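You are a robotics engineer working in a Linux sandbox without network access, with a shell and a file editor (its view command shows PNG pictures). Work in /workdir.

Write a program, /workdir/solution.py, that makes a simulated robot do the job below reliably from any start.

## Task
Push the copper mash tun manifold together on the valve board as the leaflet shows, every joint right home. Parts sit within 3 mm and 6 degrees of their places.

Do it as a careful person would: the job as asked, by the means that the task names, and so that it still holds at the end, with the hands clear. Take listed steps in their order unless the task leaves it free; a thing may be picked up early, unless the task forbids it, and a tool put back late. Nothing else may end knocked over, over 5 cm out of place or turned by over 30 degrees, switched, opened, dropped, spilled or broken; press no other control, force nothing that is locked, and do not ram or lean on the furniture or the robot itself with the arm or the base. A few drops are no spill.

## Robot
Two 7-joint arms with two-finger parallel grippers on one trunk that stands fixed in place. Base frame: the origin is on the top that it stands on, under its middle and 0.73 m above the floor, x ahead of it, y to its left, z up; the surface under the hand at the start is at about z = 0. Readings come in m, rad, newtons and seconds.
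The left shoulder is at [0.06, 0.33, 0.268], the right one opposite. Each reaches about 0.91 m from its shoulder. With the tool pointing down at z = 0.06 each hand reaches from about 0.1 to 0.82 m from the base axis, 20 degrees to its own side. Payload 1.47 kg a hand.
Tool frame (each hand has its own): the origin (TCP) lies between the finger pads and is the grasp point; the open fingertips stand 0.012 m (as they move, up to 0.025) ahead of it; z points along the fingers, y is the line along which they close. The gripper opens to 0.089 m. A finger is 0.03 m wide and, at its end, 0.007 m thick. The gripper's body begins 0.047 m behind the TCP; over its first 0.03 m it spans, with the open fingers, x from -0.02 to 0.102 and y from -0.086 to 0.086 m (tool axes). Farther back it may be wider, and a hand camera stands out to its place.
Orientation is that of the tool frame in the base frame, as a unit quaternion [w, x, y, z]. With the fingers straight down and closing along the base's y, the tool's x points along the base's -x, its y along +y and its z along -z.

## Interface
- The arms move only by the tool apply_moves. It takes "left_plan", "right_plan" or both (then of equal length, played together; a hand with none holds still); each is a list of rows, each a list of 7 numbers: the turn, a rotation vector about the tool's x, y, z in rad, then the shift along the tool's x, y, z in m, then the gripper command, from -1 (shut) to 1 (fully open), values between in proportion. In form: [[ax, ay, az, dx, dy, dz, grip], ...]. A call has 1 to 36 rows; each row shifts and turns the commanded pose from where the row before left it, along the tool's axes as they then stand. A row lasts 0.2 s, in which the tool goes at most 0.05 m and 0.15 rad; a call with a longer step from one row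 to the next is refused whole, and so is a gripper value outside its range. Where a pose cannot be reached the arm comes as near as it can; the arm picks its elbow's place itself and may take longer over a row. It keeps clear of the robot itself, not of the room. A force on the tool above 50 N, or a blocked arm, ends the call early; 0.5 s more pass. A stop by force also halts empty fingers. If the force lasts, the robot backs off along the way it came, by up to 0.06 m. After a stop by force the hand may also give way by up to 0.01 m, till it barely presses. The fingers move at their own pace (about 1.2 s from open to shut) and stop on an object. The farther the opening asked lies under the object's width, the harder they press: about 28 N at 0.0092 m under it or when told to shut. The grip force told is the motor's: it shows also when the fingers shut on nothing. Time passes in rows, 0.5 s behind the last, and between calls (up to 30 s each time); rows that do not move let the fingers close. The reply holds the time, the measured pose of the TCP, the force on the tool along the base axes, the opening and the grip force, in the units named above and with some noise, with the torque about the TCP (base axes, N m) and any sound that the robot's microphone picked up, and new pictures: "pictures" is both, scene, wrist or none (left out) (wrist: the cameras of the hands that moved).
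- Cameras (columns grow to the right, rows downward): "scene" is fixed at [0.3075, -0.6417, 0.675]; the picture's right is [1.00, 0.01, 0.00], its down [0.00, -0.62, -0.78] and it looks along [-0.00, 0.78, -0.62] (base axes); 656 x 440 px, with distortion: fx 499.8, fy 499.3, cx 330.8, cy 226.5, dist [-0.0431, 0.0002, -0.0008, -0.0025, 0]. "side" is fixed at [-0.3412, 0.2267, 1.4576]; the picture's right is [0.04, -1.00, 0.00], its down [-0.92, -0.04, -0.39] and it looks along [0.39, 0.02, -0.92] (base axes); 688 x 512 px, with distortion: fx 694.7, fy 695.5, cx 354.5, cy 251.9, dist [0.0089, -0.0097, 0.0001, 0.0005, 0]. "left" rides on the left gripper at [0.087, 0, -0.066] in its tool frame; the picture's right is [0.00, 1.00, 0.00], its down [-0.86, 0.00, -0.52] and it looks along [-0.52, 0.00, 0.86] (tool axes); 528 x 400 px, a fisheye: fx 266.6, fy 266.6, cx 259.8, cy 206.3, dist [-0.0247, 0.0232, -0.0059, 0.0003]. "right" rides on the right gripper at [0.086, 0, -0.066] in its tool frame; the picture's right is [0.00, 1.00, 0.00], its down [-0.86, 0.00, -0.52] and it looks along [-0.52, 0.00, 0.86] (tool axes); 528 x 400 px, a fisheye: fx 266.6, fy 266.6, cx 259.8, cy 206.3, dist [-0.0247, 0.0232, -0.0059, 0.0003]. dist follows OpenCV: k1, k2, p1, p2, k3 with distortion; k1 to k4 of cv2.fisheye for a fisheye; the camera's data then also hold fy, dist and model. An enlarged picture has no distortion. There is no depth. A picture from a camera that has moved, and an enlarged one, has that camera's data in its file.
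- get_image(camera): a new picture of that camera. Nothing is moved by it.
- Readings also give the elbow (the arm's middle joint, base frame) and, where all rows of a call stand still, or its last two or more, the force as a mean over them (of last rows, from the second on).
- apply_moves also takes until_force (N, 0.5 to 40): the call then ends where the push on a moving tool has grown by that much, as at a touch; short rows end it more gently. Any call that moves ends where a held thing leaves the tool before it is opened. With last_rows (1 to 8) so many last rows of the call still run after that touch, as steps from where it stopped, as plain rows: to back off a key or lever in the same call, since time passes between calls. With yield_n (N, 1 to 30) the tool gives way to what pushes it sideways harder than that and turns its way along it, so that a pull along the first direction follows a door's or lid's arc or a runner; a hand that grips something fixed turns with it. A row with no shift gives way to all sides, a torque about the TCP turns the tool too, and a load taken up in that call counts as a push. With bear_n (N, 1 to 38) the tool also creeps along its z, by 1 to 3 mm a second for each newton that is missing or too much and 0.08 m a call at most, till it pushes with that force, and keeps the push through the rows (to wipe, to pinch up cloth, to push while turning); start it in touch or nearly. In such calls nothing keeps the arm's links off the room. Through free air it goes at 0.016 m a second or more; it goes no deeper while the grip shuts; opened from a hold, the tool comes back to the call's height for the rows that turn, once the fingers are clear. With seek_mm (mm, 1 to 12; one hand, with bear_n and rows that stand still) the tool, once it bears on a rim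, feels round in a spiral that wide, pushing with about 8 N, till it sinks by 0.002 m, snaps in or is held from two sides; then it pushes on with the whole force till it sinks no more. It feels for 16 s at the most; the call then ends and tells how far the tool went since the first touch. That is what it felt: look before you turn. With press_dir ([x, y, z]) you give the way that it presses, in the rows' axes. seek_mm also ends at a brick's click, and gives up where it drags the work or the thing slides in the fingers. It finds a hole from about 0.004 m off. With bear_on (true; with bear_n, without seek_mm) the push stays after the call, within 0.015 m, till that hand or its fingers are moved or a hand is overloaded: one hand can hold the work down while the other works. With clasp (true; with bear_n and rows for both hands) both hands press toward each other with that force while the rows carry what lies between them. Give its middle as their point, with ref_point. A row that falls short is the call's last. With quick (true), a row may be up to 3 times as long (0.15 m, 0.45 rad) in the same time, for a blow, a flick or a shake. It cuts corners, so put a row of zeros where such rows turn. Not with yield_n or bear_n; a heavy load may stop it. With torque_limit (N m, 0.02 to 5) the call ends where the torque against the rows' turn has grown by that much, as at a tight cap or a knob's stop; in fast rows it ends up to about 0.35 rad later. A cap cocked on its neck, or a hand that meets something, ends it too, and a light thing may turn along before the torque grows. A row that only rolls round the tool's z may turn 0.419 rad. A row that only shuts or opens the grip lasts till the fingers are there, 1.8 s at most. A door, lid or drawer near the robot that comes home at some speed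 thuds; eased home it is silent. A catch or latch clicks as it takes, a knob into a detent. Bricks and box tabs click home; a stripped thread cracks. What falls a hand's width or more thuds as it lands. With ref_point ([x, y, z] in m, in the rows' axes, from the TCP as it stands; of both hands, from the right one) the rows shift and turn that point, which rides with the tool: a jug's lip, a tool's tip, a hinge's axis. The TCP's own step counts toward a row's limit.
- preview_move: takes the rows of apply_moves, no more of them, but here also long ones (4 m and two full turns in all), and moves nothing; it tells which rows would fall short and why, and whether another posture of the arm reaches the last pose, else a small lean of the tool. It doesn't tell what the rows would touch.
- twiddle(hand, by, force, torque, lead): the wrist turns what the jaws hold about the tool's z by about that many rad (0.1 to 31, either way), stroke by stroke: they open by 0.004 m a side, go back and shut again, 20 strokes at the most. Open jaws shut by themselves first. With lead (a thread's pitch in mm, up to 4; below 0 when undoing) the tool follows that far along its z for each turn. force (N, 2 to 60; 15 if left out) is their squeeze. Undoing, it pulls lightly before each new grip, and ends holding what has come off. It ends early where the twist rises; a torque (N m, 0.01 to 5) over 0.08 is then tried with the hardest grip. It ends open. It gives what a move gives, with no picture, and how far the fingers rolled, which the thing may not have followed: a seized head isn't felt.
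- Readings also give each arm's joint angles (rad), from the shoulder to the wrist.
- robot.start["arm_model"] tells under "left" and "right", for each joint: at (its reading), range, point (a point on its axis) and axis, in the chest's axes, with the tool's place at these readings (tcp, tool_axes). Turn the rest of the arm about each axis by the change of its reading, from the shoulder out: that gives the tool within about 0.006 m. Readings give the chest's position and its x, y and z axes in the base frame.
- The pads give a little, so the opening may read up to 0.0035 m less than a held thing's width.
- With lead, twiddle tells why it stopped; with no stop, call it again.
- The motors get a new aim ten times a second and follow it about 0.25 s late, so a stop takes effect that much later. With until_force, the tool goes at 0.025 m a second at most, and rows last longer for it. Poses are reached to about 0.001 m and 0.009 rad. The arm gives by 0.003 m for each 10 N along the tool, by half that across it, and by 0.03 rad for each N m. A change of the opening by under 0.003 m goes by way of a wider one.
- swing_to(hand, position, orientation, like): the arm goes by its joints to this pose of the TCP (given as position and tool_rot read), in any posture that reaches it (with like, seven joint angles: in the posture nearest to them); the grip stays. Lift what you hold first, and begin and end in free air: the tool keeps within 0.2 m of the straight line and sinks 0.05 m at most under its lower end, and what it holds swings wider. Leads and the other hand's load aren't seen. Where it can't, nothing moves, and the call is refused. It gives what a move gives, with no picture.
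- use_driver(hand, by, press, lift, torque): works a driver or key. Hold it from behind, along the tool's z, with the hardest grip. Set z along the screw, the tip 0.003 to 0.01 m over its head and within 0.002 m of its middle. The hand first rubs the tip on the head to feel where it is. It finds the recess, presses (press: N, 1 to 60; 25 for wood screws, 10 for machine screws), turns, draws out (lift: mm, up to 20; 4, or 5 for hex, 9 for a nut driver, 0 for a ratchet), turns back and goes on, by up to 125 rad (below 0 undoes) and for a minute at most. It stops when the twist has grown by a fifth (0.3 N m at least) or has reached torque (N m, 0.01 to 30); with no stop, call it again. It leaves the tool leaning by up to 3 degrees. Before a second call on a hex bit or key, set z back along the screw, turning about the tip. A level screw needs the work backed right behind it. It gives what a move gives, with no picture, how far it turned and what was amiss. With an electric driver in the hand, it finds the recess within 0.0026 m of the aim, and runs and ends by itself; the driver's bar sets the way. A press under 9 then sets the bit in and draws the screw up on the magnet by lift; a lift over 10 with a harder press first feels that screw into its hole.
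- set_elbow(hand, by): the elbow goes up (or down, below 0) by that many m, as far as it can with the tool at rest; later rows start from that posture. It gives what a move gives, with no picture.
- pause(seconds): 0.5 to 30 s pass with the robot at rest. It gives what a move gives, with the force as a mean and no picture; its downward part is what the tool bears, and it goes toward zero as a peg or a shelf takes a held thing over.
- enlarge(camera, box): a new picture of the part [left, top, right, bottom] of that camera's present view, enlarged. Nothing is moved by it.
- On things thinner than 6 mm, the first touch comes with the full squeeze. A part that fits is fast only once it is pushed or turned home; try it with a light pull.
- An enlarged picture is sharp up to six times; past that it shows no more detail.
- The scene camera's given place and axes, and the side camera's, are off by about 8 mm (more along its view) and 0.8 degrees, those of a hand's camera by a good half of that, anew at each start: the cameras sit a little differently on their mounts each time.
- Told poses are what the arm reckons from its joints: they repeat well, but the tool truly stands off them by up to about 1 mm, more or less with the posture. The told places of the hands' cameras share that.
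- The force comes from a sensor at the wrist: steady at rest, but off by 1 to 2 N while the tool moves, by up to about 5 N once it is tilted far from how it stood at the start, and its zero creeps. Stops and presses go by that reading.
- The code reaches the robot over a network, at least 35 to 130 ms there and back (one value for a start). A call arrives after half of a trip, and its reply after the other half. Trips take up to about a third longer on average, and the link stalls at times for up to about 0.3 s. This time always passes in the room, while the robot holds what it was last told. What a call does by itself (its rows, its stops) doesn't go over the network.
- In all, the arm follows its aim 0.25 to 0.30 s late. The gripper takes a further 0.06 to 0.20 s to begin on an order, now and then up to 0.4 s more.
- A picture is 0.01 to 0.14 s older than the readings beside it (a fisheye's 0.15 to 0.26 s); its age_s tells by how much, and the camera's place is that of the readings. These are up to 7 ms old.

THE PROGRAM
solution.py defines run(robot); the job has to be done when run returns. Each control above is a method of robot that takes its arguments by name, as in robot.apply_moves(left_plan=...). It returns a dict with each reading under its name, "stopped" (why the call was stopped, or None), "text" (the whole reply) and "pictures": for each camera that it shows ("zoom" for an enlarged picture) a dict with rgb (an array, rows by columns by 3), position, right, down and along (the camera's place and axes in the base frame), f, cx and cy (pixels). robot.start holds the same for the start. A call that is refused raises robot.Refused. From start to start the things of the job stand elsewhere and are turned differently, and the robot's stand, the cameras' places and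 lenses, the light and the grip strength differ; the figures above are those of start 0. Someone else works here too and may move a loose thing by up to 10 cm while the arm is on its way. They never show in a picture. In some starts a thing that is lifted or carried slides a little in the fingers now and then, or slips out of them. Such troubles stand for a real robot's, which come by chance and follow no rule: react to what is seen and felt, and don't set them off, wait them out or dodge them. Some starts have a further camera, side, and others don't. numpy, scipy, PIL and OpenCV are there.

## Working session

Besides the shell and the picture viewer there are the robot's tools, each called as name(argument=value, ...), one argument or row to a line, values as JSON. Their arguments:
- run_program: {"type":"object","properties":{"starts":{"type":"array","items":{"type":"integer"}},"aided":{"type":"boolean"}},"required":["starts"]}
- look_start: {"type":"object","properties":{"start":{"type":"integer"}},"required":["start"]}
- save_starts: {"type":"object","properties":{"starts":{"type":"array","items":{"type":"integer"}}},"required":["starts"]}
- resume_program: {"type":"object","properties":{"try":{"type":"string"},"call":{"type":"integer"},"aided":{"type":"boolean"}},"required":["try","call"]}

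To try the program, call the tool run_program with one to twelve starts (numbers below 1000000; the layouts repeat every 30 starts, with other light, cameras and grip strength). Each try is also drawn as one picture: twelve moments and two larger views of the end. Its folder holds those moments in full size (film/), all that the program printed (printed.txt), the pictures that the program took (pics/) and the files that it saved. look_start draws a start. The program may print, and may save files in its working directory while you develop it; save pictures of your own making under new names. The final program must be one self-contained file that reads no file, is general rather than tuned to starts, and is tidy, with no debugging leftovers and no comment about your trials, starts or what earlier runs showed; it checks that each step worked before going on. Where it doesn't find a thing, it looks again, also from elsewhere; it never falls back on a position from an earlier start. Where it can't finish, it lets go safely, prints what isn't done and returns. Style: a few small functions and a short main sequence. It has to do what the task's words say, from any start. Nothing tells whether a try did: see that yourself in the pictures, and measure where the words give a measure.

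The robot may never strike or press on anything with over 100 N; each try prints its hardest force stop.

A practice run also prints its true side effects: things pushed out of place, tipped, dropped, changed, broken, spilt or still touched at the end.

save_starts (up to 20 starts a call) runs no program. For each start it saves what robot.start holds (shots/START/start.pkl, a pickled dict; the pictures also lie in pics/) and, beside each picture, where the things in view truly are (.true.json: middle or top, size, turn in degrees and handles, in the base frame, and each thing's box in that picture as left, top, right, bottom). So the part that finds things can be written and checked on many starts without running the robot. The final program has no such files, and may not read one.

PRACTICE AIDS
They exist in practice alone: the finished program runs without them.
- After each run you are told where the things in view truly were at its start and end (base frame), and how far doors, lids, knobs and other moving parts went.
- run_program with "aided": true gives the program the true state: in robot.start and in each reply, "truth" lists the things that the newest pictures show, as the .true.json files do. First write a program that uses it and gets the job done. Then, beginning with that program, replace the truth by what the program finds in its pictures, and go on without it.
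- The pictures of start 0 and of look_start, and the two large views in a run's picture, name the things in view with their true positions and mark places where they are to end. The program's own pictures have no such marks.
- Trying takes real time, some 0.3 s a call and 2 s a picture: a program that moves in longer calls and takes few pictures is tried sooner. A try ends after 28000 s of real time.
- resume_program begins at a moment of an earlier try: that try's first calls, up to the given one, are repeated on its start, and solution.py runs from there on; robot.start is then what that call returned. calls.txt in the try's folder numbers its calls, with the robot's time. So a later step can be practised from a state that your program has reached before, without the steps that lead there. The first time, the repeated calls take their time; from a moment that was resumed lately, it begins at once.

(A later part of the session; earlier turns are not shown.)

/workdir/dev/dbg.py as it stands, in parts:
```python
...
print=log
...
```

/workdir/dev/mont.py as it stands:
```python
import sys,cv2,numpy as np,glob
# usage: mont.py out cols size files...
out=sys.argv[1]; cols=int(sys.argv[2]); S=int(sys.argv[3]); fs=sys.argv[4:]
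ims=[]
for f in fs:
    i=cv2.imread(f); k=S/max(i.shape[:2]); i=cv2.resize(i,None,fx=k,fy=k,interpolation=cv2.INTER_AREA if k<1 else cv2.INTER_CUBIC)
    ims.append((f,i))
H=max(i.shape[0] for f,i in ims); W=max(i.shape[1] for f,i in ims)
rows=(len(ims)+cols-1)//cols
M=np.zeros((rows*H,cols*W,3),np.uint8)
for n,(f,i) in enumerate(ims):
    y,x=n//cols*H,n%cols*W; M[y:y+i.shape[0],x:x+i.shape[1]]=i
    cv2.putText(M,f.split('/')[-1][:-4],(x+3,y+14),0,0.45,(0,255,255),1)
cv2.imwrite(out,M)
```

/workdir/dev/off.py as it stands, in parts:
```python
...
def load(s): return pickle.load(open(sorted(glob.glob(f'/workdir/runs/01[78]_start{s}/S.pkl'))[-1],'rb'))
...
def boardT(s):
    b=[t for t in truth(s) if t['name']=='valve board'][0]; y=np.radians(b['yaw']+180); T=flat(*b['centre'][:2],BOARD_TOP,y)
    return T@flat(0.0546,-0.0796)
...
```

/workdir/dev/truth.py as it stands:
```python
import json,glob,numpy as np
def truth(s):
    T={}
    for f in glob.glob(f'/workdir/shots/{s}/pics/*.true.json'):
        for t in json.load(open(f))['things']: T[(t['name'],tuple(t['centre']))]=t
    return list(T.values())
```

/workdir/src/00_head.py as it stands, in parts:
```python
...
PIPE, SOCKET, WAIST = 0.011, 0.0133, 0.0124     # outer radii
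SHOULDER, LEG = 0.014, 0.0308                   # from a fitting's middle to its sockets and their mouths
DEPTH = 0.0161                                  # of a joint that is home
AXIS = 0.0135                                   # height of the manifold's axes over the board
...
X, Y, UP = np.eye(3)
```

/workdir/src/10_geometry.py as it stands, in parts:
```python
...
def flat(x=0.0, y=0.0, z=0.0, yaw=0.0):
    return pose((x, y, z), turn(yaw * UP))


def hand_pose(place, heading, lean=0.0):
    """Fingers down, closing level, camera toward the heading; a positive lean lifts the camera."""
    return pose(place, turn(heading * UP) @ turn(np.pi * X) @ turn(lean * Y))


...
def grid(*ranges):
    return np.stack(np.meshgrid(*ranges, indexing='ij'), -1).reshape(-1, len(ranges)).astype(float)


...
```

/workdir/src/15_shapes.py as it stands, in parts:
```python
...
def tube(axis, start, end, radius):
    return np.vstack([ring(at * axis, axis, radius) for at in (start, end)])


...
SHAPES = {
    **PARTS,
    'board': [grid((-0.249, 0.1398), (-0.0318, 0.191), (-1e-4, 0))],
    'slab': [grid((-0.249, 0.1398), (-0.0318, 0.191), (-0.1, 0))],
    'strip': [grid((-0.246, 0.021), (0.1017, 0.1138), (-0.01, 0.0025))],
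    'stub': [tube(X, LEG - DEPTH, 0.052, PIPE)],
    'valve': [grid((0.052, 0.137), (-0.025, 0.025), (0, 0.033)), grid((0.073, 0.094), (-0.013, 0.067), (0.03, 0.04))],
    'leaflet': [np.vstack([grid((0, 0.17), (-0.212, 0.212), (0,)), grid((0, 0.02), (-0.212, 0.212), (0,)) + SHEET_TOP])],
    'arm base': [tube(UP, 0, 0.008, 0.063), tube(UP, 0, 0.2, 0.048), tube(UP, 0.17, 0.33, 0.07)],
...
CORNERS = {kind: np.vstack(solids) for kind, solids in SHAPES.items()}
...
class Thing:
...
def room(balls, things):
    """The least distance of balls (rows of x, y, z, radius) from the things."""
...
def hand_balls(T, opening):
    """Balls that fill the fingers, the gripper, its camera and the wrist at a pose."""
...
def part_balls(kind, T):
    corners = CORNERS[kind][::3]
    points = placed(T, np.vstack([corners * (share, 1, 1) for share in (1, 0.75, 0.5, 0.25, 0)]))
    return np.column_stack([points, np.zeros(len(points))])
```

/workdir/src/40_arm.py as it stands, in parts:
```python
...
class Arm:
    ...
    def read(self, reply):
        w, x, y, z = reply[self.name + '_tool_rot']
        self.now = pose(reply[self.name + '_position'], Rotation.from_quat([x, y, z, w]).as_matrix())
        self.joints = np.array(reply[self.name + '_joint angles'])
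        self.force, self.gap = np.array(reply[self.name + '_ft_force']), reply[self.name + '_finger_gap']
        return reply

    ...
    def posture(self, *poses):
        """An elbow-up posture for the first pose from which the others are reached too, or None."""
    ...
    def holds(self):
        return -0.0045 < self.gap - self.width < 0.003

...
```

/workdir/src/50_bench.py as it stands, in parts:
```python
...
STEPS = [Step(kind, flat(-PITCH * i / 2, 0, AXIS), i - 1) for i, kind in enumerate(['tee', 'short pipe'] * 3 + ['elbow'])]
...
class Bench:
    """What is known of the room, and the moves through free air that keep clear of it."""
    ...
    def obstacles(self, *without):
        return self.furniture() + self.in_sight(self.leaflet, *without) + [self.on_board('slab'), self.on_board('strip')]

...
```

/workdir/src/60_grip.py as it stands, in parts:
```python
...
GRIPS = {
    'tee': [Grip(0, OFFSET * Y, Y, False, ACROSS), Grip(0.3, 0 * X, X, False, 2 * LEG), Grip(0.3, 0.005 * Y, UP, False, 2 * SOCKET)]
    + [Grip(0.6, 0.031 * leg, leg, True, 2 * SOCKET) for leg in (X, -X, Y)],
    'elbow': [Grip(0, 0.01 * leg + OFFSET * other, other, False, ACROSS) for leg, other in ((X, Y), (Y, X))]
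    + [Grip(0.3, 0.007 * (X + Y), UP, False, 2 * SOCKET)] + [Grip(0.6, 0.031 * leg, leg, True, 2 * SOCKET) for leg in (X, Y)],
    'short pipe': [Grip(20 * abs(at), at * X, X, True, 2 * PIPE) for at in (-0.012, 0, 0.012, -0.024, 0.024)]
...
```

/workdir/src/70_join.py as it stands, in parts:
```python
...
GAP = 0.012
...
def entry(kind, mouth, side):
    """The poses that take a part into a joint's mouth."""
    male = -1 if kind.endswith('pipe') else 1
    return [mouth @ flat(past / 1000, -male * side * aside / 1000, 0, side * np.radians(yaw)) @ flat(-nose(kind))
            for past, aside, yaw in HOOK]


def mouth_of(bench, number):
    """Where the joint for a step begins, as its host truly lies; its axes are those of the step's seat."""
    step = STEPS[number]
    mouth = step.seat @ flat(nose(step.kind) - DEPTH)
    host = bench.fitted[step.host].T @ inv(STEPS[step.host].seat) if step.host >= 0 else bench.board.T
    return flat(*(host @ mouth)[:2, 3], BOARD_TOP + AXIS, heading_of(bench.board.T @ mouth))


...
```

run_program(
  starts=[0,8,9],
  aided=true,
)

```text
start 0: the program ran to its end; ended at 87 s after 78 calls; force stops 0; side effects: none; picture: runs/019_start0/film.png
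truly, at the start (base frame, m): valve board middle [0.346, 0.245, 0.028], turned -90.0 degrees; drilled pipe middle [0.402, 0.748, 0.011], turned 76.0 degrees; stop end middle [0.515, 0.548, 0.014], turned -62.0 degrees; drilled pipe middle [0.388, 0.605, 0.02], turned -90.0 degrees; stop end middle [0.133, 0.502, 0.014], turned -32.0 degrees; drilled pipe middle [0.388, 0.553, 0.02], turned -90.0 degrees; stop end middle [0.25, 0.733, 0.014], turned 50.0 degrees; drilled pipe middle [0.173, 0.55, 0.011], turned 167.0 degrees; stop end middle [0.204, 0.661, 0.014], turned 33.0 degrees; copper tee middle [0.347, 0.012, 0.023], turned -173.0 degrees; short pipe middle [0.374, -0.128, 0.02], turned 80.0 degrees; copper tee middle [0.144, -0.183, 0.014], turned 18.0 degrees; short pipe middle [0.124, 0.176, 0.011], turned 151.0 degrees; copper tee middle [0.143, 0.03, 0.014], turned -76.0 degrees; short pipe middle [0.51, -0.086, 0.011], turned -7.0 degrees; copper elbow middle [0.346, -0.208, 0.017], turned -125.0 degrees
truly, at the end (base frame, m): valve board middle [0.346, 0.245, 0.028], turned -90.0 degrees; drilled pipe middle [0.402, 0.748, 0.011], turned 76.0 degrees; stop end middle [0.515, 0.548, 0.014], turned -62.0 degrees; drilled pipe middle [0.388, 0.605, 0.02], turned -90.0 degrees; stop end middle [0.133, 0.502, 0.014], turned -32.0 degrees; drilled pipe middle [0.388, 0.553, 0.02], turned -90.0 degrees; stop end middle [0.25, 0.733, 0.014], turned 50.0 degrees; drilled pipe middle [0.173, 0.55, 0.011], turned 167.0 degrees; stop end middle [0.204, 0.661, 0.014], turned 33.0 degrees; copper tee middle [0.347, 0.012, 0.023], turned -173.0 degrees; short pipe middle [0.374, -0.128, 0.02], turned 80.0 degrees; copper tee middle [0.144, -0.183, 0.014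], turned 18.0 degrees; short pipe middle [0.124, 0.176, 0.011], turned 151.0 degrees; copper tee middle [0.143, 0.03, 0.014], turned -76.0 degrees; short pipe middle [0.51, -0.086, 0.011], turned -7.0 degrees; copper elbow middle [0.346, -0.208, 0.017], turned -125.0 degrees

start 8: the program ran to its end; ended at 172 s after 143 calls; force stops 0; side effects: manifold tee0 is still touched; picture: runs/019_start8/film.png
truly, at the start (base frame, m): valve board middle [0.355, -0.27, 0.028], turned 89.0 degrees; drilled pipe middle [0.408, 0.219, 0.017], turned 0.0 degrees; stop end middle [0.499, 0.142, 0.014], turned 33.0 degrees; drilled pipe middle [0.388, 0.105, 0.02], turned -90.0 degrees; stop end middle [0.173, 0.231, 0.014], turned -9.0 degrees; drilled pipe middle [0.14, -0.014, 0.011], turned 139.0 degrees; stop end middle [0.304, 0.065, 0.023], turned -113.0 degrees; drilled pipe middle [0.368, -0.062, 0.011], turned -91.0 degrees; stop end middle [0.521, -0.008, 0.014], turned -87.0 degrees; copper tee middle [0.137, -0.237, 0.014], turned -128.0 degrees; short pipe middle [0.391, -0.555, 0.02], turned 161.0 degrees; copper tee middle [0.515, -0.674, 0.014], turned 92.0 degrees; short pipe middle [0.518, -0.549, 0.011], turned -163.0 degrees; copper tee middle [0.063, -0.436, 0.014], turned 21.0 degrees; short pipe middle [0.349, -0.643, 0.02], turned 73.0 degrees; copper elbow middle [0.117, -0.601, 0.014], turned 50.0 degrees
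truly, at the end (base frame, m): valve board middle [0.362, -0.285, 0.092], turned 75.0 degrees; drilled pipe middle [0.408, 0.219, 0.017], turned 0.0 degrees; stop end middle [0.499, 0.142, 0.014], turned 33.0 degrees; drilled pipe middle [0.388, 0.105, 0.02], turned -90.0 degrees; stop end middle [0.173, 0.231, 0.014], turned -9.0 degrees; drilled pipe middle [0.14, -0.014, 0.011], turned 139.0 degrees; stop end middle [0.304, 0.065, 0.023], turned -113.0 degrees; drilled pipe middle [0.368, -0.062, 0.011], turned -91.0 degrees; stop end middle [0.521, -0.008, 0.014], turned -87.0 degrees; copper tee middle [0.284, -0.304, 0.137], turned 89.0 degrees; short pipe middle [0.391, -0.555, 0.02], turned 161.0 degrees; copper tee middle [0.515, -0.674, 0.014], turned 92.0 degrees; short pipe middle [0.518, -0.549, 0.011], turned -163.0 degrees; copper tee middle [0.063, -0.436, 0.014], turned 21.0 degrees; short pipe middle [0.349, -0.643, 0.02], turned 73.0 degrees; copper elbow middle [0.117, -0.601, 0.014], turned 50.0 degrees

start 9: the program ran to its end; ended at 282 s after 207 calls; force stops 0; side effects: manifold link1 is still touched; picture: runs/019_start9/film.png
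truly, at the start (base frame, m): valve board middle [0.337, 0.054, 0.028], turned -90.0 degrees; drilled pipe middle [0.425, 0.552, 0.011], turned 63.0 degrees; stop end middle [0.308, 0.337, 0.023], turned -94.0 degrees; drilled pipe middle [0.388, 0.405, 0.02], turned -90.0 degrees; stop end middle [0.059, 0.254, 0.014], turned 166.0 degrees; drilled pipe middle [0.114, 0.514, 0.011], turned 26.0 degrees; stop end middle [0.357, 0.461, 0.023], turned 70.0 degrees; drilled pipe middle [0.457, 0.355, 0.02], turned 97.0 degrees; stop end middle [0.067, 0.086, 0.014], turned -46.0 degrees; copper tee middle [0.351, -0.367, 0.023], turned -142.0 degrees; short pipe middle [0.129, 0.017, 0.011], turned 64.0 degrees; copper tee middle [0.241, -0.397, 0.014], turned 0.0 degrees; short pipe middle [0.453, -0.182, 0.02], turned 90.0 degrees; copper tee middle [0.514, -0.277, 0.014], turned 76.0 degrees; short pipe middle [0.079, -0.121, 0.011], turned 27.0 degrees; copper elbow middle [0.316, -0.193, 0.023], turned -41.0 degrees
truly, at the end (base frame, m): valve board middle [0.337, 0.054, 0.028], turned -90.0 degrees; drilled pipe middle [0.425, 0.552, 0.011], turned 63.0 degrees; stop end middle [0.308, 0.337, 0.023], turned -94.0 degrees; drilled pipe middle [0.388, 0.405, 0.02], turned -90.0 degrees; stop end middle [0.059, 0.254, 0.014], turned 166.0 degrees; drilled pipe middle [0.114, 0.514, 0.011], turned 26.0 degrees; stop end middle [0.357, 0.461, 0.023], turned 70.0 degrees; drilled pipe middle [0.457, 0.355, 0.02], turned 97.0 degrees; stop end middle [0.067, 0.086, 0.014], turned -46.0 degrees; copper tee middle [0.351, -0.367, 0.023], turned -142.0 degrees; short pipe middle [0.129, 0.017, 0.011], turned 64.0 degrees; copper tee middle [0.241, -0.397, 0.014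], turned 0.0 degrees; short pipe middle [0.417, 0.037, 0.03], turned -87.0 degrees; copper tee middle [0.407, 0.11, 0.031], turned -90.0 degrees; short pipe middle [0.079, -0.121, 0.011], turned 27.0 degrees; copper elbow middle [0.316, -0.193, 0.023], turned -41.0 degrees
```

```bash
cd /workdir && for s in 0 8 9; do echo == $s; grep -v "recognise1" runs/019_start$s/log.txt | cut -c1-200; done; grep -c swing runs/019_start8/calls.txt; sed -n 1,30p runs/019_start8/calls.txt | tr '\n' ';'
```

```text
== 0
[34 49s] calibrated left [ 0.9 -2.5  7.4  4.4 -1.3  1.3] board [0.4257 0.2998 0.0175] 90.03 err [0.1 0.2 0. ] leaflet [0.5469 0.2883 0.    ]
[78 87s] found 20
[78 87s] Traceback (most recent call last):
  File "solution.py", line 1199, in run
    try: _run(Spy(robot))
         ~~~~^^^^^^^^^^^^
  File "solution.py", line 1102, in run
    part=min((p for p in b.loose if p.kind==step.kind),key=lambda p:apart(p.T,b.board.T)-b.lies_ready(p))
ValueError: min() iterable argument is empty

[78 87s] END real 115 cpu 16
== 8
[33 46s] calibrated right [-3.4 -0.2 -4.2 -2.   5.6 -4.4] board [ 0.2736 -0.3234  0.0175] -90.97 err [-0.8 -0.2 -0. ] leaflet [ 0.5282 -0.2653  0.    ]
[68 84s] found 15
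[74 90s]   recognise2 0.7s tee [ 0.1442 -0.2423  0.0141] yaw 52 tilt 1.3 q 0.86 | copper tee err [0.3 0.1 0.2] dyaw -0.1 ttilt 0
[78 101s]   confirmed True tee 218/244 | copper tee err [-1.  -1.   0.2] dyaw -0.2 ttilt 0
[86 111s]   board err [ 0.5 -0.6] -0.01 z 0.155
[88 115s]   stop: apply_moves stopped in row 12 (right hand): the force on the tool changed by as much as was asked; the
[90 118s] FETCHED 1.0s tee [0.0194 0.0617 0.0144]
[96 122s]   recognise2 0.7s tee [ 0.3349 -0.3437  0.0301] yaw -91 tilt 1.0 q 0.91 | copper tee err [-0.4  1.1 -1.1] dyaw -0.1 ttilt 0
[100 127s]   confirmed True tee 222/241 | copper tee err [-0.3  0.9 -0.2] dyaw 0.1 ttilt 0
[106 133s]   confirmed True tee 96/106 | copper tee err [-0.8  0.1  0.3] dyaw 0.4 ttilt 0
[110 136s]   board err [ 1.1 -1. ] 0.07 z 0.155
[112 140s]     creep miss [ 1.3 -0.1 -0.1] F [ 0.2 -0.  -0.1]
[114 141s]   board err [ 0.4 -0.6] 0.06 z 0.049
[115 141s]   confirmed True tee 86/98 | copper tee err [-0.6 -0.6  0.3] dyaw 0.4 ttilt 0
[115 141s]   confirmed True stub 38/42 
[116 143s]     creep miss [-0.7 -0.5 -0.4] F [-0.6 -0.2 -2.5]
[117 147s]   stop: apply_moves stopped in row 16 (right hand): the force on the tool changed by as much as was asked; the
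[117 147s]     creep miss [-10.7   7.8   2.3] F [-3.  -1.3 -2.1]
[118 148s]   stop: apply_moves stopped in row 3 (right hand): the force on the tool changed by as much as was asked; the 
[118 148s]     creep miss [-19.5   7.2   4.6] F [-3.1 -2.  -1.9]
[122 152s]   confirmed True tee 201/227 | copper tee err [-0.7 -0.2  0.4] dyaw 0.3 ttilt 0
[122 152s] TROUBLE the tee did not go in
[129 157s]   recognise2 0.8s tee [ 0.2662 -0.3133  0.0305] yaw -77 tilt 4.0 q 0.91 | copper tee err [-1.3  0.7 -1. ] dyaw 0.4 ttilt 0
[133 162s]   confirmed True tee 216/229 | copper tee err [-1.2  0.4 -0.2] dyaw 0.3 ttilt 0
[139 168s]   confirmed True tee 96/101 | copper tee err [-0.7 -0.1 -0. ] dyaw 0.1 ttilt 0
[143 172s] TROUBLE the board is no longer where it was
[143 172s] END real 204 cpu 21
== 9
[33 46s] calibrated right [ 4.9 -1.7  0.9 -0.9 -7.6 -1.5] board [0.4167 0.1079 0.0175] 90.08 err [ 0.1 -0.7 -0. ] leaflet [0.5274 0.0272 0.    ]
[59 82s] calibrated left [ 3.1 -1.6 -6.   8.  -1.1 -6.5] board [0.4167 0.1092 0.0175] 90.33 err [ 0.1  0.6 -0. ] leaflet [0.5274 0.0272 0.    ]
[93 136s] found 16
[99 141s]   recognise2 0.7s tee [ 0.5051 -0.2745  0.014 ] yaw -104 tilt 0.8 q 0.93 | copper tee err [-0.4  0.4 -0.1] dyaw 0.5 ttilt 0
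[103 148s]   confirmed True tee 248/259 | copper tee err [-0.1  0.5 -0.1] dyaw 0.5 ttilt 0
[111 160s]   board err [-0.6 -0.3] 0.06 z 0.154
[113 164s]   stop: apply_moves stopped in row 11 (right hand): the force on the tool changed by as much as was asked; the
[115 166s] FETCHED 0.7s tee [0.0202 0.061  0.0143]
[122 175s]   recognise2 0.7s tee [0.3547 0.1279 0.0308] yaw 90 tilt 0.6 q 0.93 | copper tee err [-1.  -0.1 -0.2] dyaw -0.2 ttilt 0
[126 181s]   confirmed True tee 243/259 | copper tee err [ 0.2 -0.6 -0.2] dyaw -0.0 ttilt 0
[132 188s]   confirmed True tee 119/131 | copper tee err [ 0.6 -0.   0.2] dyaw 0.4 ttilt 0
[136 192s]   board err [-0.4 -0. ] 0.24 z 0.154
[138 196s]     creep miss [-0.1  0.4  0. ] F [-0.1  0.2  0.6]
[140 197s]   board err [-0.4 -0.4] 0.16 z 0.046
[141 197s]   confirmed True tee 118/131 | copper tee err [ 0.3 -0.1  0.4] dyaw 0.4 ttilt 0
[141 197s]   confirmed True stub 58/62 
[142 200s]     creep miss [-0.6 -0.  -0.2] F [-0.1  0.6 -0.1]
[143 205s]     creep miss [ 0.3 -0.1 -0.1] F [-0.4  0.3 -0.7]
[144 207s]   stop: apply_moves stopped in row 7 (left hand): the force on the tool changed by as much as was asked; the c
[144 207s]     creep miss [-5.7 -0.5  0. ] F [-1.   0.9  0.4]
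[148 210s]   confirmed True tee 221/234 | copper tee err [ 1.2 -0.8 -0. ] dyaw 0.0 ttilt 0
[148 210s] JOINED 0 left 1 0:[-4.9  0.3]T[1.4 0.9 0. ]0
[155 217s]   recognise2 0.5s stop end [0.308  0.3346 0.0216] yaw -5 tilt 0.7 q 0.88 | stop end err [ 0.  -2.4 -1.4] dyaw -0.6 ttilt 0
[158 220s] TROUBLE the short pipe is no longer where it was
[165 229s]   recognise2 0.7s short pipe [ 0.4525 -0.1825  0.02  ] yaw 90 tilt 1.9 q 0.85 | short pipe err [-0.5 -0.5  0. ] dyaw 0.2 ttilt 11
[170 239s]   confirmed True short pipe 135/160 | short pipe err [0.3 1.4 0. ] dyaw 1.6 ttilt 11
[178 249s]   board err [1.2 0.7] 0.41 z 0.155
[180 253s]   stop: apply_moves stopped in row 10 (left hand): the force on the tool changed by as much as was asked; the 
[182 255s] FETCHED 0.7s short pipe [-0.0703  0.0619  0.0128]
[188 260s]   recognise2 0.6s short pipe [0.3543 0.0396 0.0279] yaw -90 tilt 2.2 q 0.90 | short pipe err [ 0.3  1.6 -0.1] dyaw -179.7 ttilt 11
[192 264s]   confirmed True short pipe 131/160 | short pipe err [0.1 0.8 0.5] dyaw -179.3 ttilt 11
[198 271s]   confirmed True short pipe 54/77 | short pipe err [0.8 1.4 1.1] dyaw 177.2 ttilt 11
[202 277s]   board err [0.2 0.2] 0.38 z 0.155
[204 280s]     creep miss [ 0.1 -0.5  0.6] F [-0.1  0.8  0.3]
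[206 281s]   board err [-0.2 -0.4] 0.27 z 0.049
[207 281s]   confirmed True short pipe 38/56 | short pipe err [0.4 1.1 1.2] dyaw -179.7 ttilt 10
[207 281s] TROUBLE the short pipe has slipped in the fingers
[207 281s] END real 320 cpu 31
27
1 3.6 s swing_to;2 6.1 s swing_to;3 7.1 s pause;4 7.2 s get_image;5 9.8 s swing_to;6 12.3 s swing_to;7 13.4 s pause;8 13.4 s get_image;9 19.2 s swing_to;10 20.2 s pause;11 20.3 s get_image;12 22.8 s swing_to;13 23.9 s pause;14 24.0 s get_image;15 26.6 s swing_to;16 27.6 s pause;17 27.6 s get_image;18 30.2 s swing_to;19 31.2 s pause;20 31.3 s get_image;21 32.2 s apply_moves;22 34.0 s swing_to;23 35.0 s pause;24 35.1 s get_image;25 37.6 s swing_to;26 38.7 s pause;27 38.7 s get_image;28 41.3 s swing_to;29 42.4 s pause;30 42.4 s get_image;
```

```bash
cd /workdir && grep "recognise1" runs/019_start0/log.txt | cut -c1-170; python3 dev/mont.py /tmp/m.png 4 400 runs/019_start9/dbg/0141* runs/019_start9/dbg/0148* runs/019_start9/dbg/0207* runs/019_start8/dbg/0115* runs/019_start8/dbg/0122* runs/019_start9/dbg/0198*
```

```text
[38 55s]   recognise1 0.4s drilled pipe [0.4027 0.7474 0.0119] yaw 166 tilt 1.1 q 0.93 | drilled pipe err [ 0.7 -0.6  0.9] dyaw 0.5 ttilt 0
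[38 55s]   recognise1 2.2s [0.403 0.748 0.017]
[39 55s]   recognise1 0.4s drilled pipe [0.3887 0.5526 0.0203] yaw 0 tilt 0.1 q 0.95 | drilled pipe err [ 0.7 -0.4  0.3] dyaw 0.0 ttilt 4
[39 55s]   recognise1 0.4s drilled pipe [0.3886 0.6047 0.0206] yaw -0 tilt 0.5 q 0.95 | drilled pipe err [ 0.6 -0.3  0.6] dyaw -0.1 ttilt 4
[39 55s]   recognise1 2.0s [0.39  0.553 0.017]
[40 55s]   recognise1 2.1s [0.39  0.605 0.017]
[41 55s]   recognise1 0.4s drilled pipe [0.1792 0.5552 0.0253] yaw 76 tilt 5.0 q 0.81 | drilled pipe err [ 6.2  5.2 14.3] dyaw 178.5 ttilt 94
[41 55s]   recognise1 1.9s [0.179 0.56  0.017]
[42 55s]   recognise1 0.3s stop end [0.2044 0.6606 0.0152] yaw 124 tilt 1.6 q 0.88 | stop end err [ 0.4 -0.4  1.2] dyaw 0.5 ttilt 0
[42 55s]   recognise1 0.2s stop end [0.2044 0.6606 0.0151] yaw 123 tilt 1.6 q 0.87 | stop end err [ 0.4 -0.4  1.1] dyaw 0.4 ttilt 0
[42 55s]   recognise1 0.2s stop end [0.2044 0.6606 0.0151] yaw 123 tilt 1.6 q 0.88 | stop end err [ 0.4 -0.4  1.1] dyaw 0.4 ttilt 0
[42 55s]   recognise1 0.2s stop end [0.2044 0.6606 0.0151] yaw 123 tilt 1.6 q 0.88 | stop end err [ 0.4 -0.4  1.1] dyaw 0.4 ttilt 0
[42 55s]   recognise1 0.2s stop end [0.2044 0.6606 0.0151] yaw 123 tilt 1.6 q 0.88 | stop end err [ 0.4 -0.4  1.1] dyaw 0.4 ttilt 0
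[42 55s]   recognise1 0.2s stop end [0.2044 0.6606 0.0151] yaw 123 tilt 1.6 q 0.88 | stop end err [ 0.4 -0.4  1.1] dyaw 0.4 ttilt 0
[42 55s]   recognise1 0.2s stop end [0.2044 0.6606 0.0151] yaw 123 tilt 1.6 q 0.88 | stop end err [ 0.4 -0.4  1.1] dyaw 0.4 ttilt 0
[42 55s]   recognise1 0.2s stop end [0.2044 0.6606 0.0151] yaw 123 tilt 1.6 q 0.88 | stop end err [ 0.4 -0.4  1.1] dyaw 0.4 ttilt 0
[42 55s]   recognise1 0.2s stop end [0.2044 0.6606 0.0151] yaw 123 tilt 1.6 q 0.88 | stop end err [ 0.4 -0.4  1.1] dyaw 0.4 ttilt 0
[42 55s]   recognise1 0.2s stop end [0.2044 0.6606 0.0151] yaw 123 tilt 1.6 q 0.88 | stop end err [ 0.4 -0.4  1.1] dyaw 0.4 ttilt 0
[42 55s]   recognise1 0.2s stop end [0.2044 0.6606 0.0151] yaw 123 tilt 1.6 q 0.88 | stop end err [ 0.4 -0.4  1.1] dyaw 0.4 ttilt 0
[42 55s]   recognise1 0.2s stop end [0.2044 0.6606 0.0151] yaw 123 tilt 1.6 q 0.88 | stop end err [ 0.4 -0.4  1.1] dyaw 0.4 ttilt 0
[42 55s]   recognise1 0.2s stop end [0.2044 0.6606 0.0151] yaw 123 tilt 1.6 q 0.88 | stop end err [ 0.4 -0.4  1.1] dyaw 0.4 ttilt 0
[42 55s]   recognise1 0.2s stop end [0.2044 0.6606 0.0151] yaw 123 tilt 1.6 q 0.88 | stop end err [ 0.4 -0.4  1.1] dyaw 0.4 ttilt 0
[42 55s]   recognise1 0.2s stop end [0.2044 0.6606 0.0151] yaw 123 tilt 1.6 q 0.88 | stop end err [ 0.4 -0.4  1.1] dyaw 0.4 ttilt 0
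[42 55s]   recognise1 0.2s stop end [0.2044 0.6606 0.0151] yaw 123 tilt 1.6 q 0.88 | stop end err [ 0.4 -0.4  1.1] dyaw 0.4 ttilt 0
```

View /tmp/m.png

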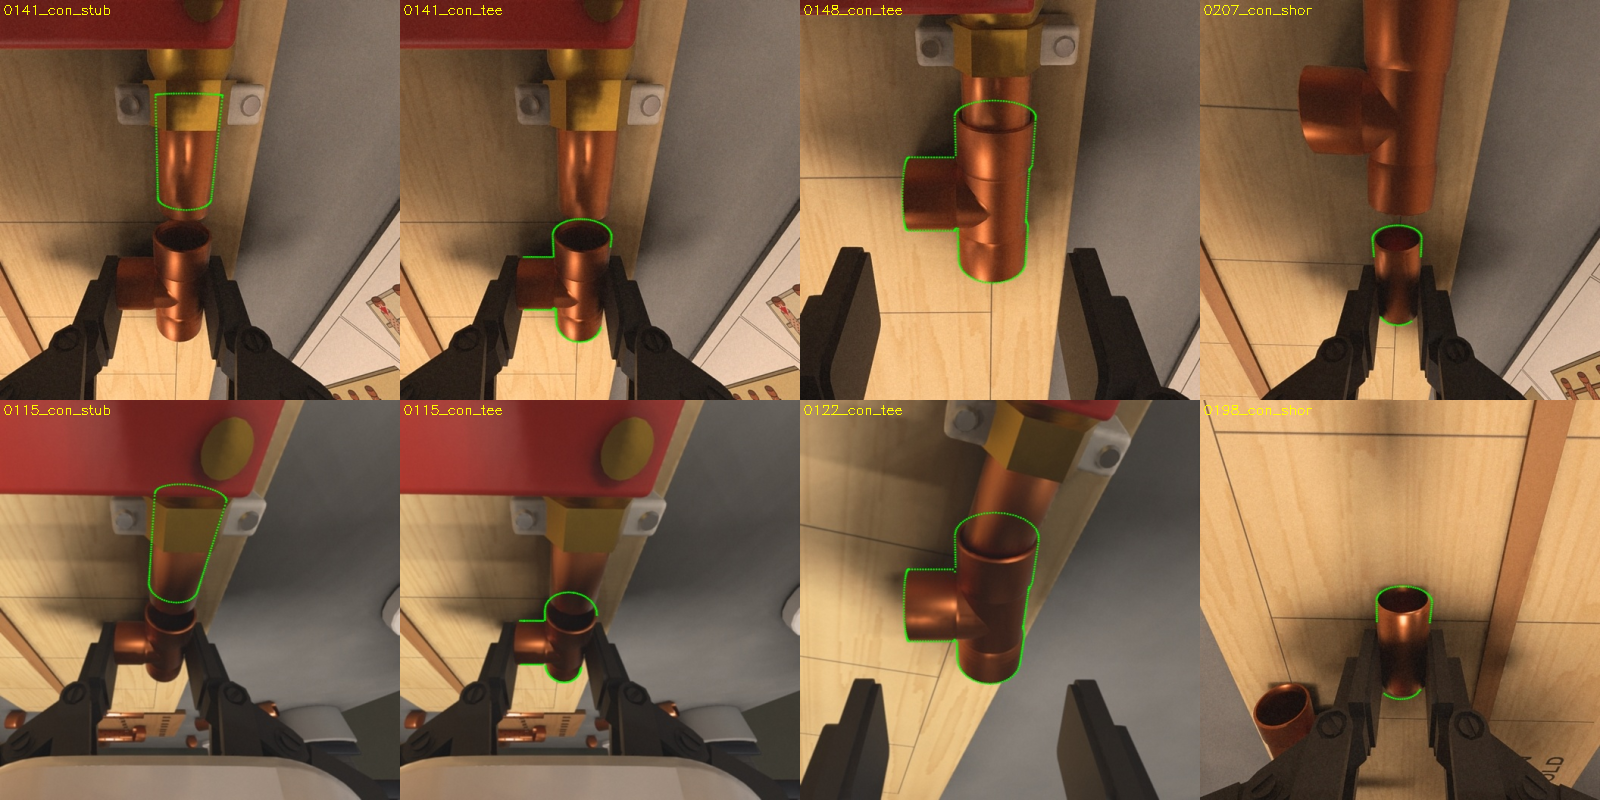

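```bash
cd /workdir && python3 - <<'E'
p='src/15_shapes.py'; s=open(p).read()
s=s.replace("""    'stub': [tube(X, LEG - DEPTH, 0.052, PIPE)],
    'valve': [grid((0.052, 0.137), (-0.025, 0.025), (0, 0.033)), grid((0.073, 0.094), (-0.013, 0.067), (0.03, 0.04))],
""","""    'stub': [tube(X, LEG - DEPTH, 0.047, PIPE)],
    'valve': [grid((0.052, 0.137), (-0.025, 0.025), (0, 0.033)), tube(X, 0.043, 0.052, 0.016) + AXIS * UP,
              grid((0.073, 0.094), (-0.013, 0.067), (0.03, 0.04))],
""")
s=s.replace("""    corners = CORNERS[kind][::3]
    points""","""    corners = np.vstack([CORNERS[kind][::3], [solid.mean(0) for solid in SHAPES[kind]]])
    points""")
open(p,'w').write(s)
E
cat > /tmp/w.py <<'E'
exec(open('/workdir/dev/off.py').read())
class R: start=pickle.load(open('shots/8/start.pkl','rb'))
b=Bench(R); a=b.arms[1]
b.board=Thing('board',boardT(8)); b.leaflet=Thing('leaflet',flat(0.52,-0.265)); b.arms=[a]; a.midline=-0.27
p=Thing('tee',b.board.T@flat(0.02,0.062,0.0133)); b.loose=[p]
seat=b.board.T@STEPS[0].seat
for hold in holds(b,p,GRIPS['tee'][:1],(0,0.25,-0.25,0.5,-0.5)):
    rel=inv(p.T)@hold.T
    for side in (1,-1):
        poses=[T@rel for T in [seat@flat(-DEPTH-GAP),*entry('tee',mouth_of(b,0),side),seat]]
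        print(round(hold.cost,2),rel[0,:3].round(2),side,min(room(hand_balls(T,hold.opening),b.obstacles(p)) for T in poses).round(4),[a.posture(T) is not None for T in poses],a.posture(poses[0]))
for r in (0.19,0.2,0.21,0.22,0.23):
    print(r,a.posture(hand_pose((0.06+r,-0.33,0.045),0)))
E
python3 /tmp/w.py
```

```text
0.63 [-1.  0.  0.] 1 0.007 [True, False, False, False, False, False, False, False, False] [ 0.1541 -0.4662  0.      3.0969 -0.0004  0.5108 -1.3992]
0.63 [-1.  0.  0.] -1 0.007 [True, True, True, True, True, True, False, False, False] [ 0.1541 -0.4662  0.      3.0969 -0.0004  0.5108 -1.3992]
0.63 [ 1. -0.  0.] 1 0.007 [True, False, False, False, False, False, False, False, False] [ 0.1543 -0.466   0.      3.0968 -0.0004  0.5107  1.7426]
0.63 [ 1. -0.  0.] -1 0.007 [True, True, True, True, True, True, False, False, False] [ 0.1543 -0.466   0.      3.0968 -0.0004  0.5107  1.7426]
0.67 [-0.97  0.   -0.25] 1 0.0069 [True, True, True, True, True, True, True, True, True] [-0.0072 -0.4675  0.      3.0867  0.4744  0.5717 -1.9682]
0.67 [-0.97  0.   -0.25] -1 0.0069 [True, False, False, False, False, False, True, True, True] [-0.0072 -0.4675  0.      3.0867  0.4744  0.5717 -1.9682]
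0.67 [ 0.97 -0.   -0.25] 1 0.0069 [True, True, True, True, True, True, True, True, True] [-0.007  -0.4673  0.      3.0866  0.4745  0.5716  1.1736]
0.67 [ 0.97 -0.   -0.25] -1 0.0069 [True, False, False, False, False, False, True, True, True] [-0.007  -0.4673  0.      3.0866  0.4745  0.5716  1.1736]
0.84 [-0.97  0.    0.25] 1 0.0069 [True, False, False, False, False, True, True, True, True] [ 0.3232 -0.3907  0.      3.015  -0.4007  0.6413 -0.8931]
0.84 [-0.97  0.    0.25] -1 0.0069 [True, True, True, True, True, True, True, True, True] [ 0.3232 -0.3907  0.      3.015  -0.4007  0.6413 -0.8931]
0.84 [ 0.97 -0.    0.25] 1 0.0069 [True, False, False, False, False, True, True, True, True] [ 0.3234 -0.3904  0.      3.0148 -0.4007  0.6413  2.2487]
0.84 [ 0.97 -0.    0.25] -1 0.0069 [True, True, True, True, True, True, True, True, True] [ 0.3234 -0.3904  0.      3.0148 -0.4007  0.6413  2.2487]
0.94 [-0.88  0.   -0.48] 1 0.0067 [True, True, True, True, True, True, True, True, True] [-0.2109 -0.3541  0.      3.0131  0.7659  0.7458 -2.4058]
0.94 [-0.88  0.   -0.48] -1 0.0067 [True, True, True, True, True, True, True, True, True] [-0.2109 -0.3541  0.      3.0131  0.7659  0.7458 -2.4058]
0.94 [ 0.88 -0.   -0.48] 1 -0.0112 [True, True, True, True, True, True, True, True, True] [-0.2107 -0.3541  0.      3.013   0.766   0.7457  0.736 ]
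0.94 [ 0.88 -0.   -0.48] -1 -0.0112 [True, True, True, True, True, True, True, True, True] [-0.2107 -0.3541  0.      3.013   0.766   0.7457  0.736 ]
1.06 [-0.88  0.    0.48] 1 0.0067 [True, True, True, True, True, True, True, True, True] [ 0.5027 -0.236   0.      2.897  -0.5934  0.8389 -0.5694]
1.06 [-0.88  0.    0.48] -1 0.0067 [True, True, True, True, True, True, True, True, True] [ 0.5027 -0.236   0.      2.897  -0.5934  0.8389 -0.5694]
1.06 [ 0.88 -0.    0.48] 1 0.0067 [True, True, True, True, True, True, True, True, True] [ 0.5027 -0.2357  0.      2.8968 -0.5935  0.8388  2.5723]
1.06 [ 0.88 -0.    0.48] -1 0.0067 [True, True, True, True, True, True, True, True, True] [ 0.5027 -0.2357  0.      2.8968 -0.5935  0.8388  2.5723]
0.19 None
0.2 None
0.21 None
0.22 None
0.23 [ 0.0002 -0.4434  0.      3.0852 -0.0004  0.4997  0.0002]
```

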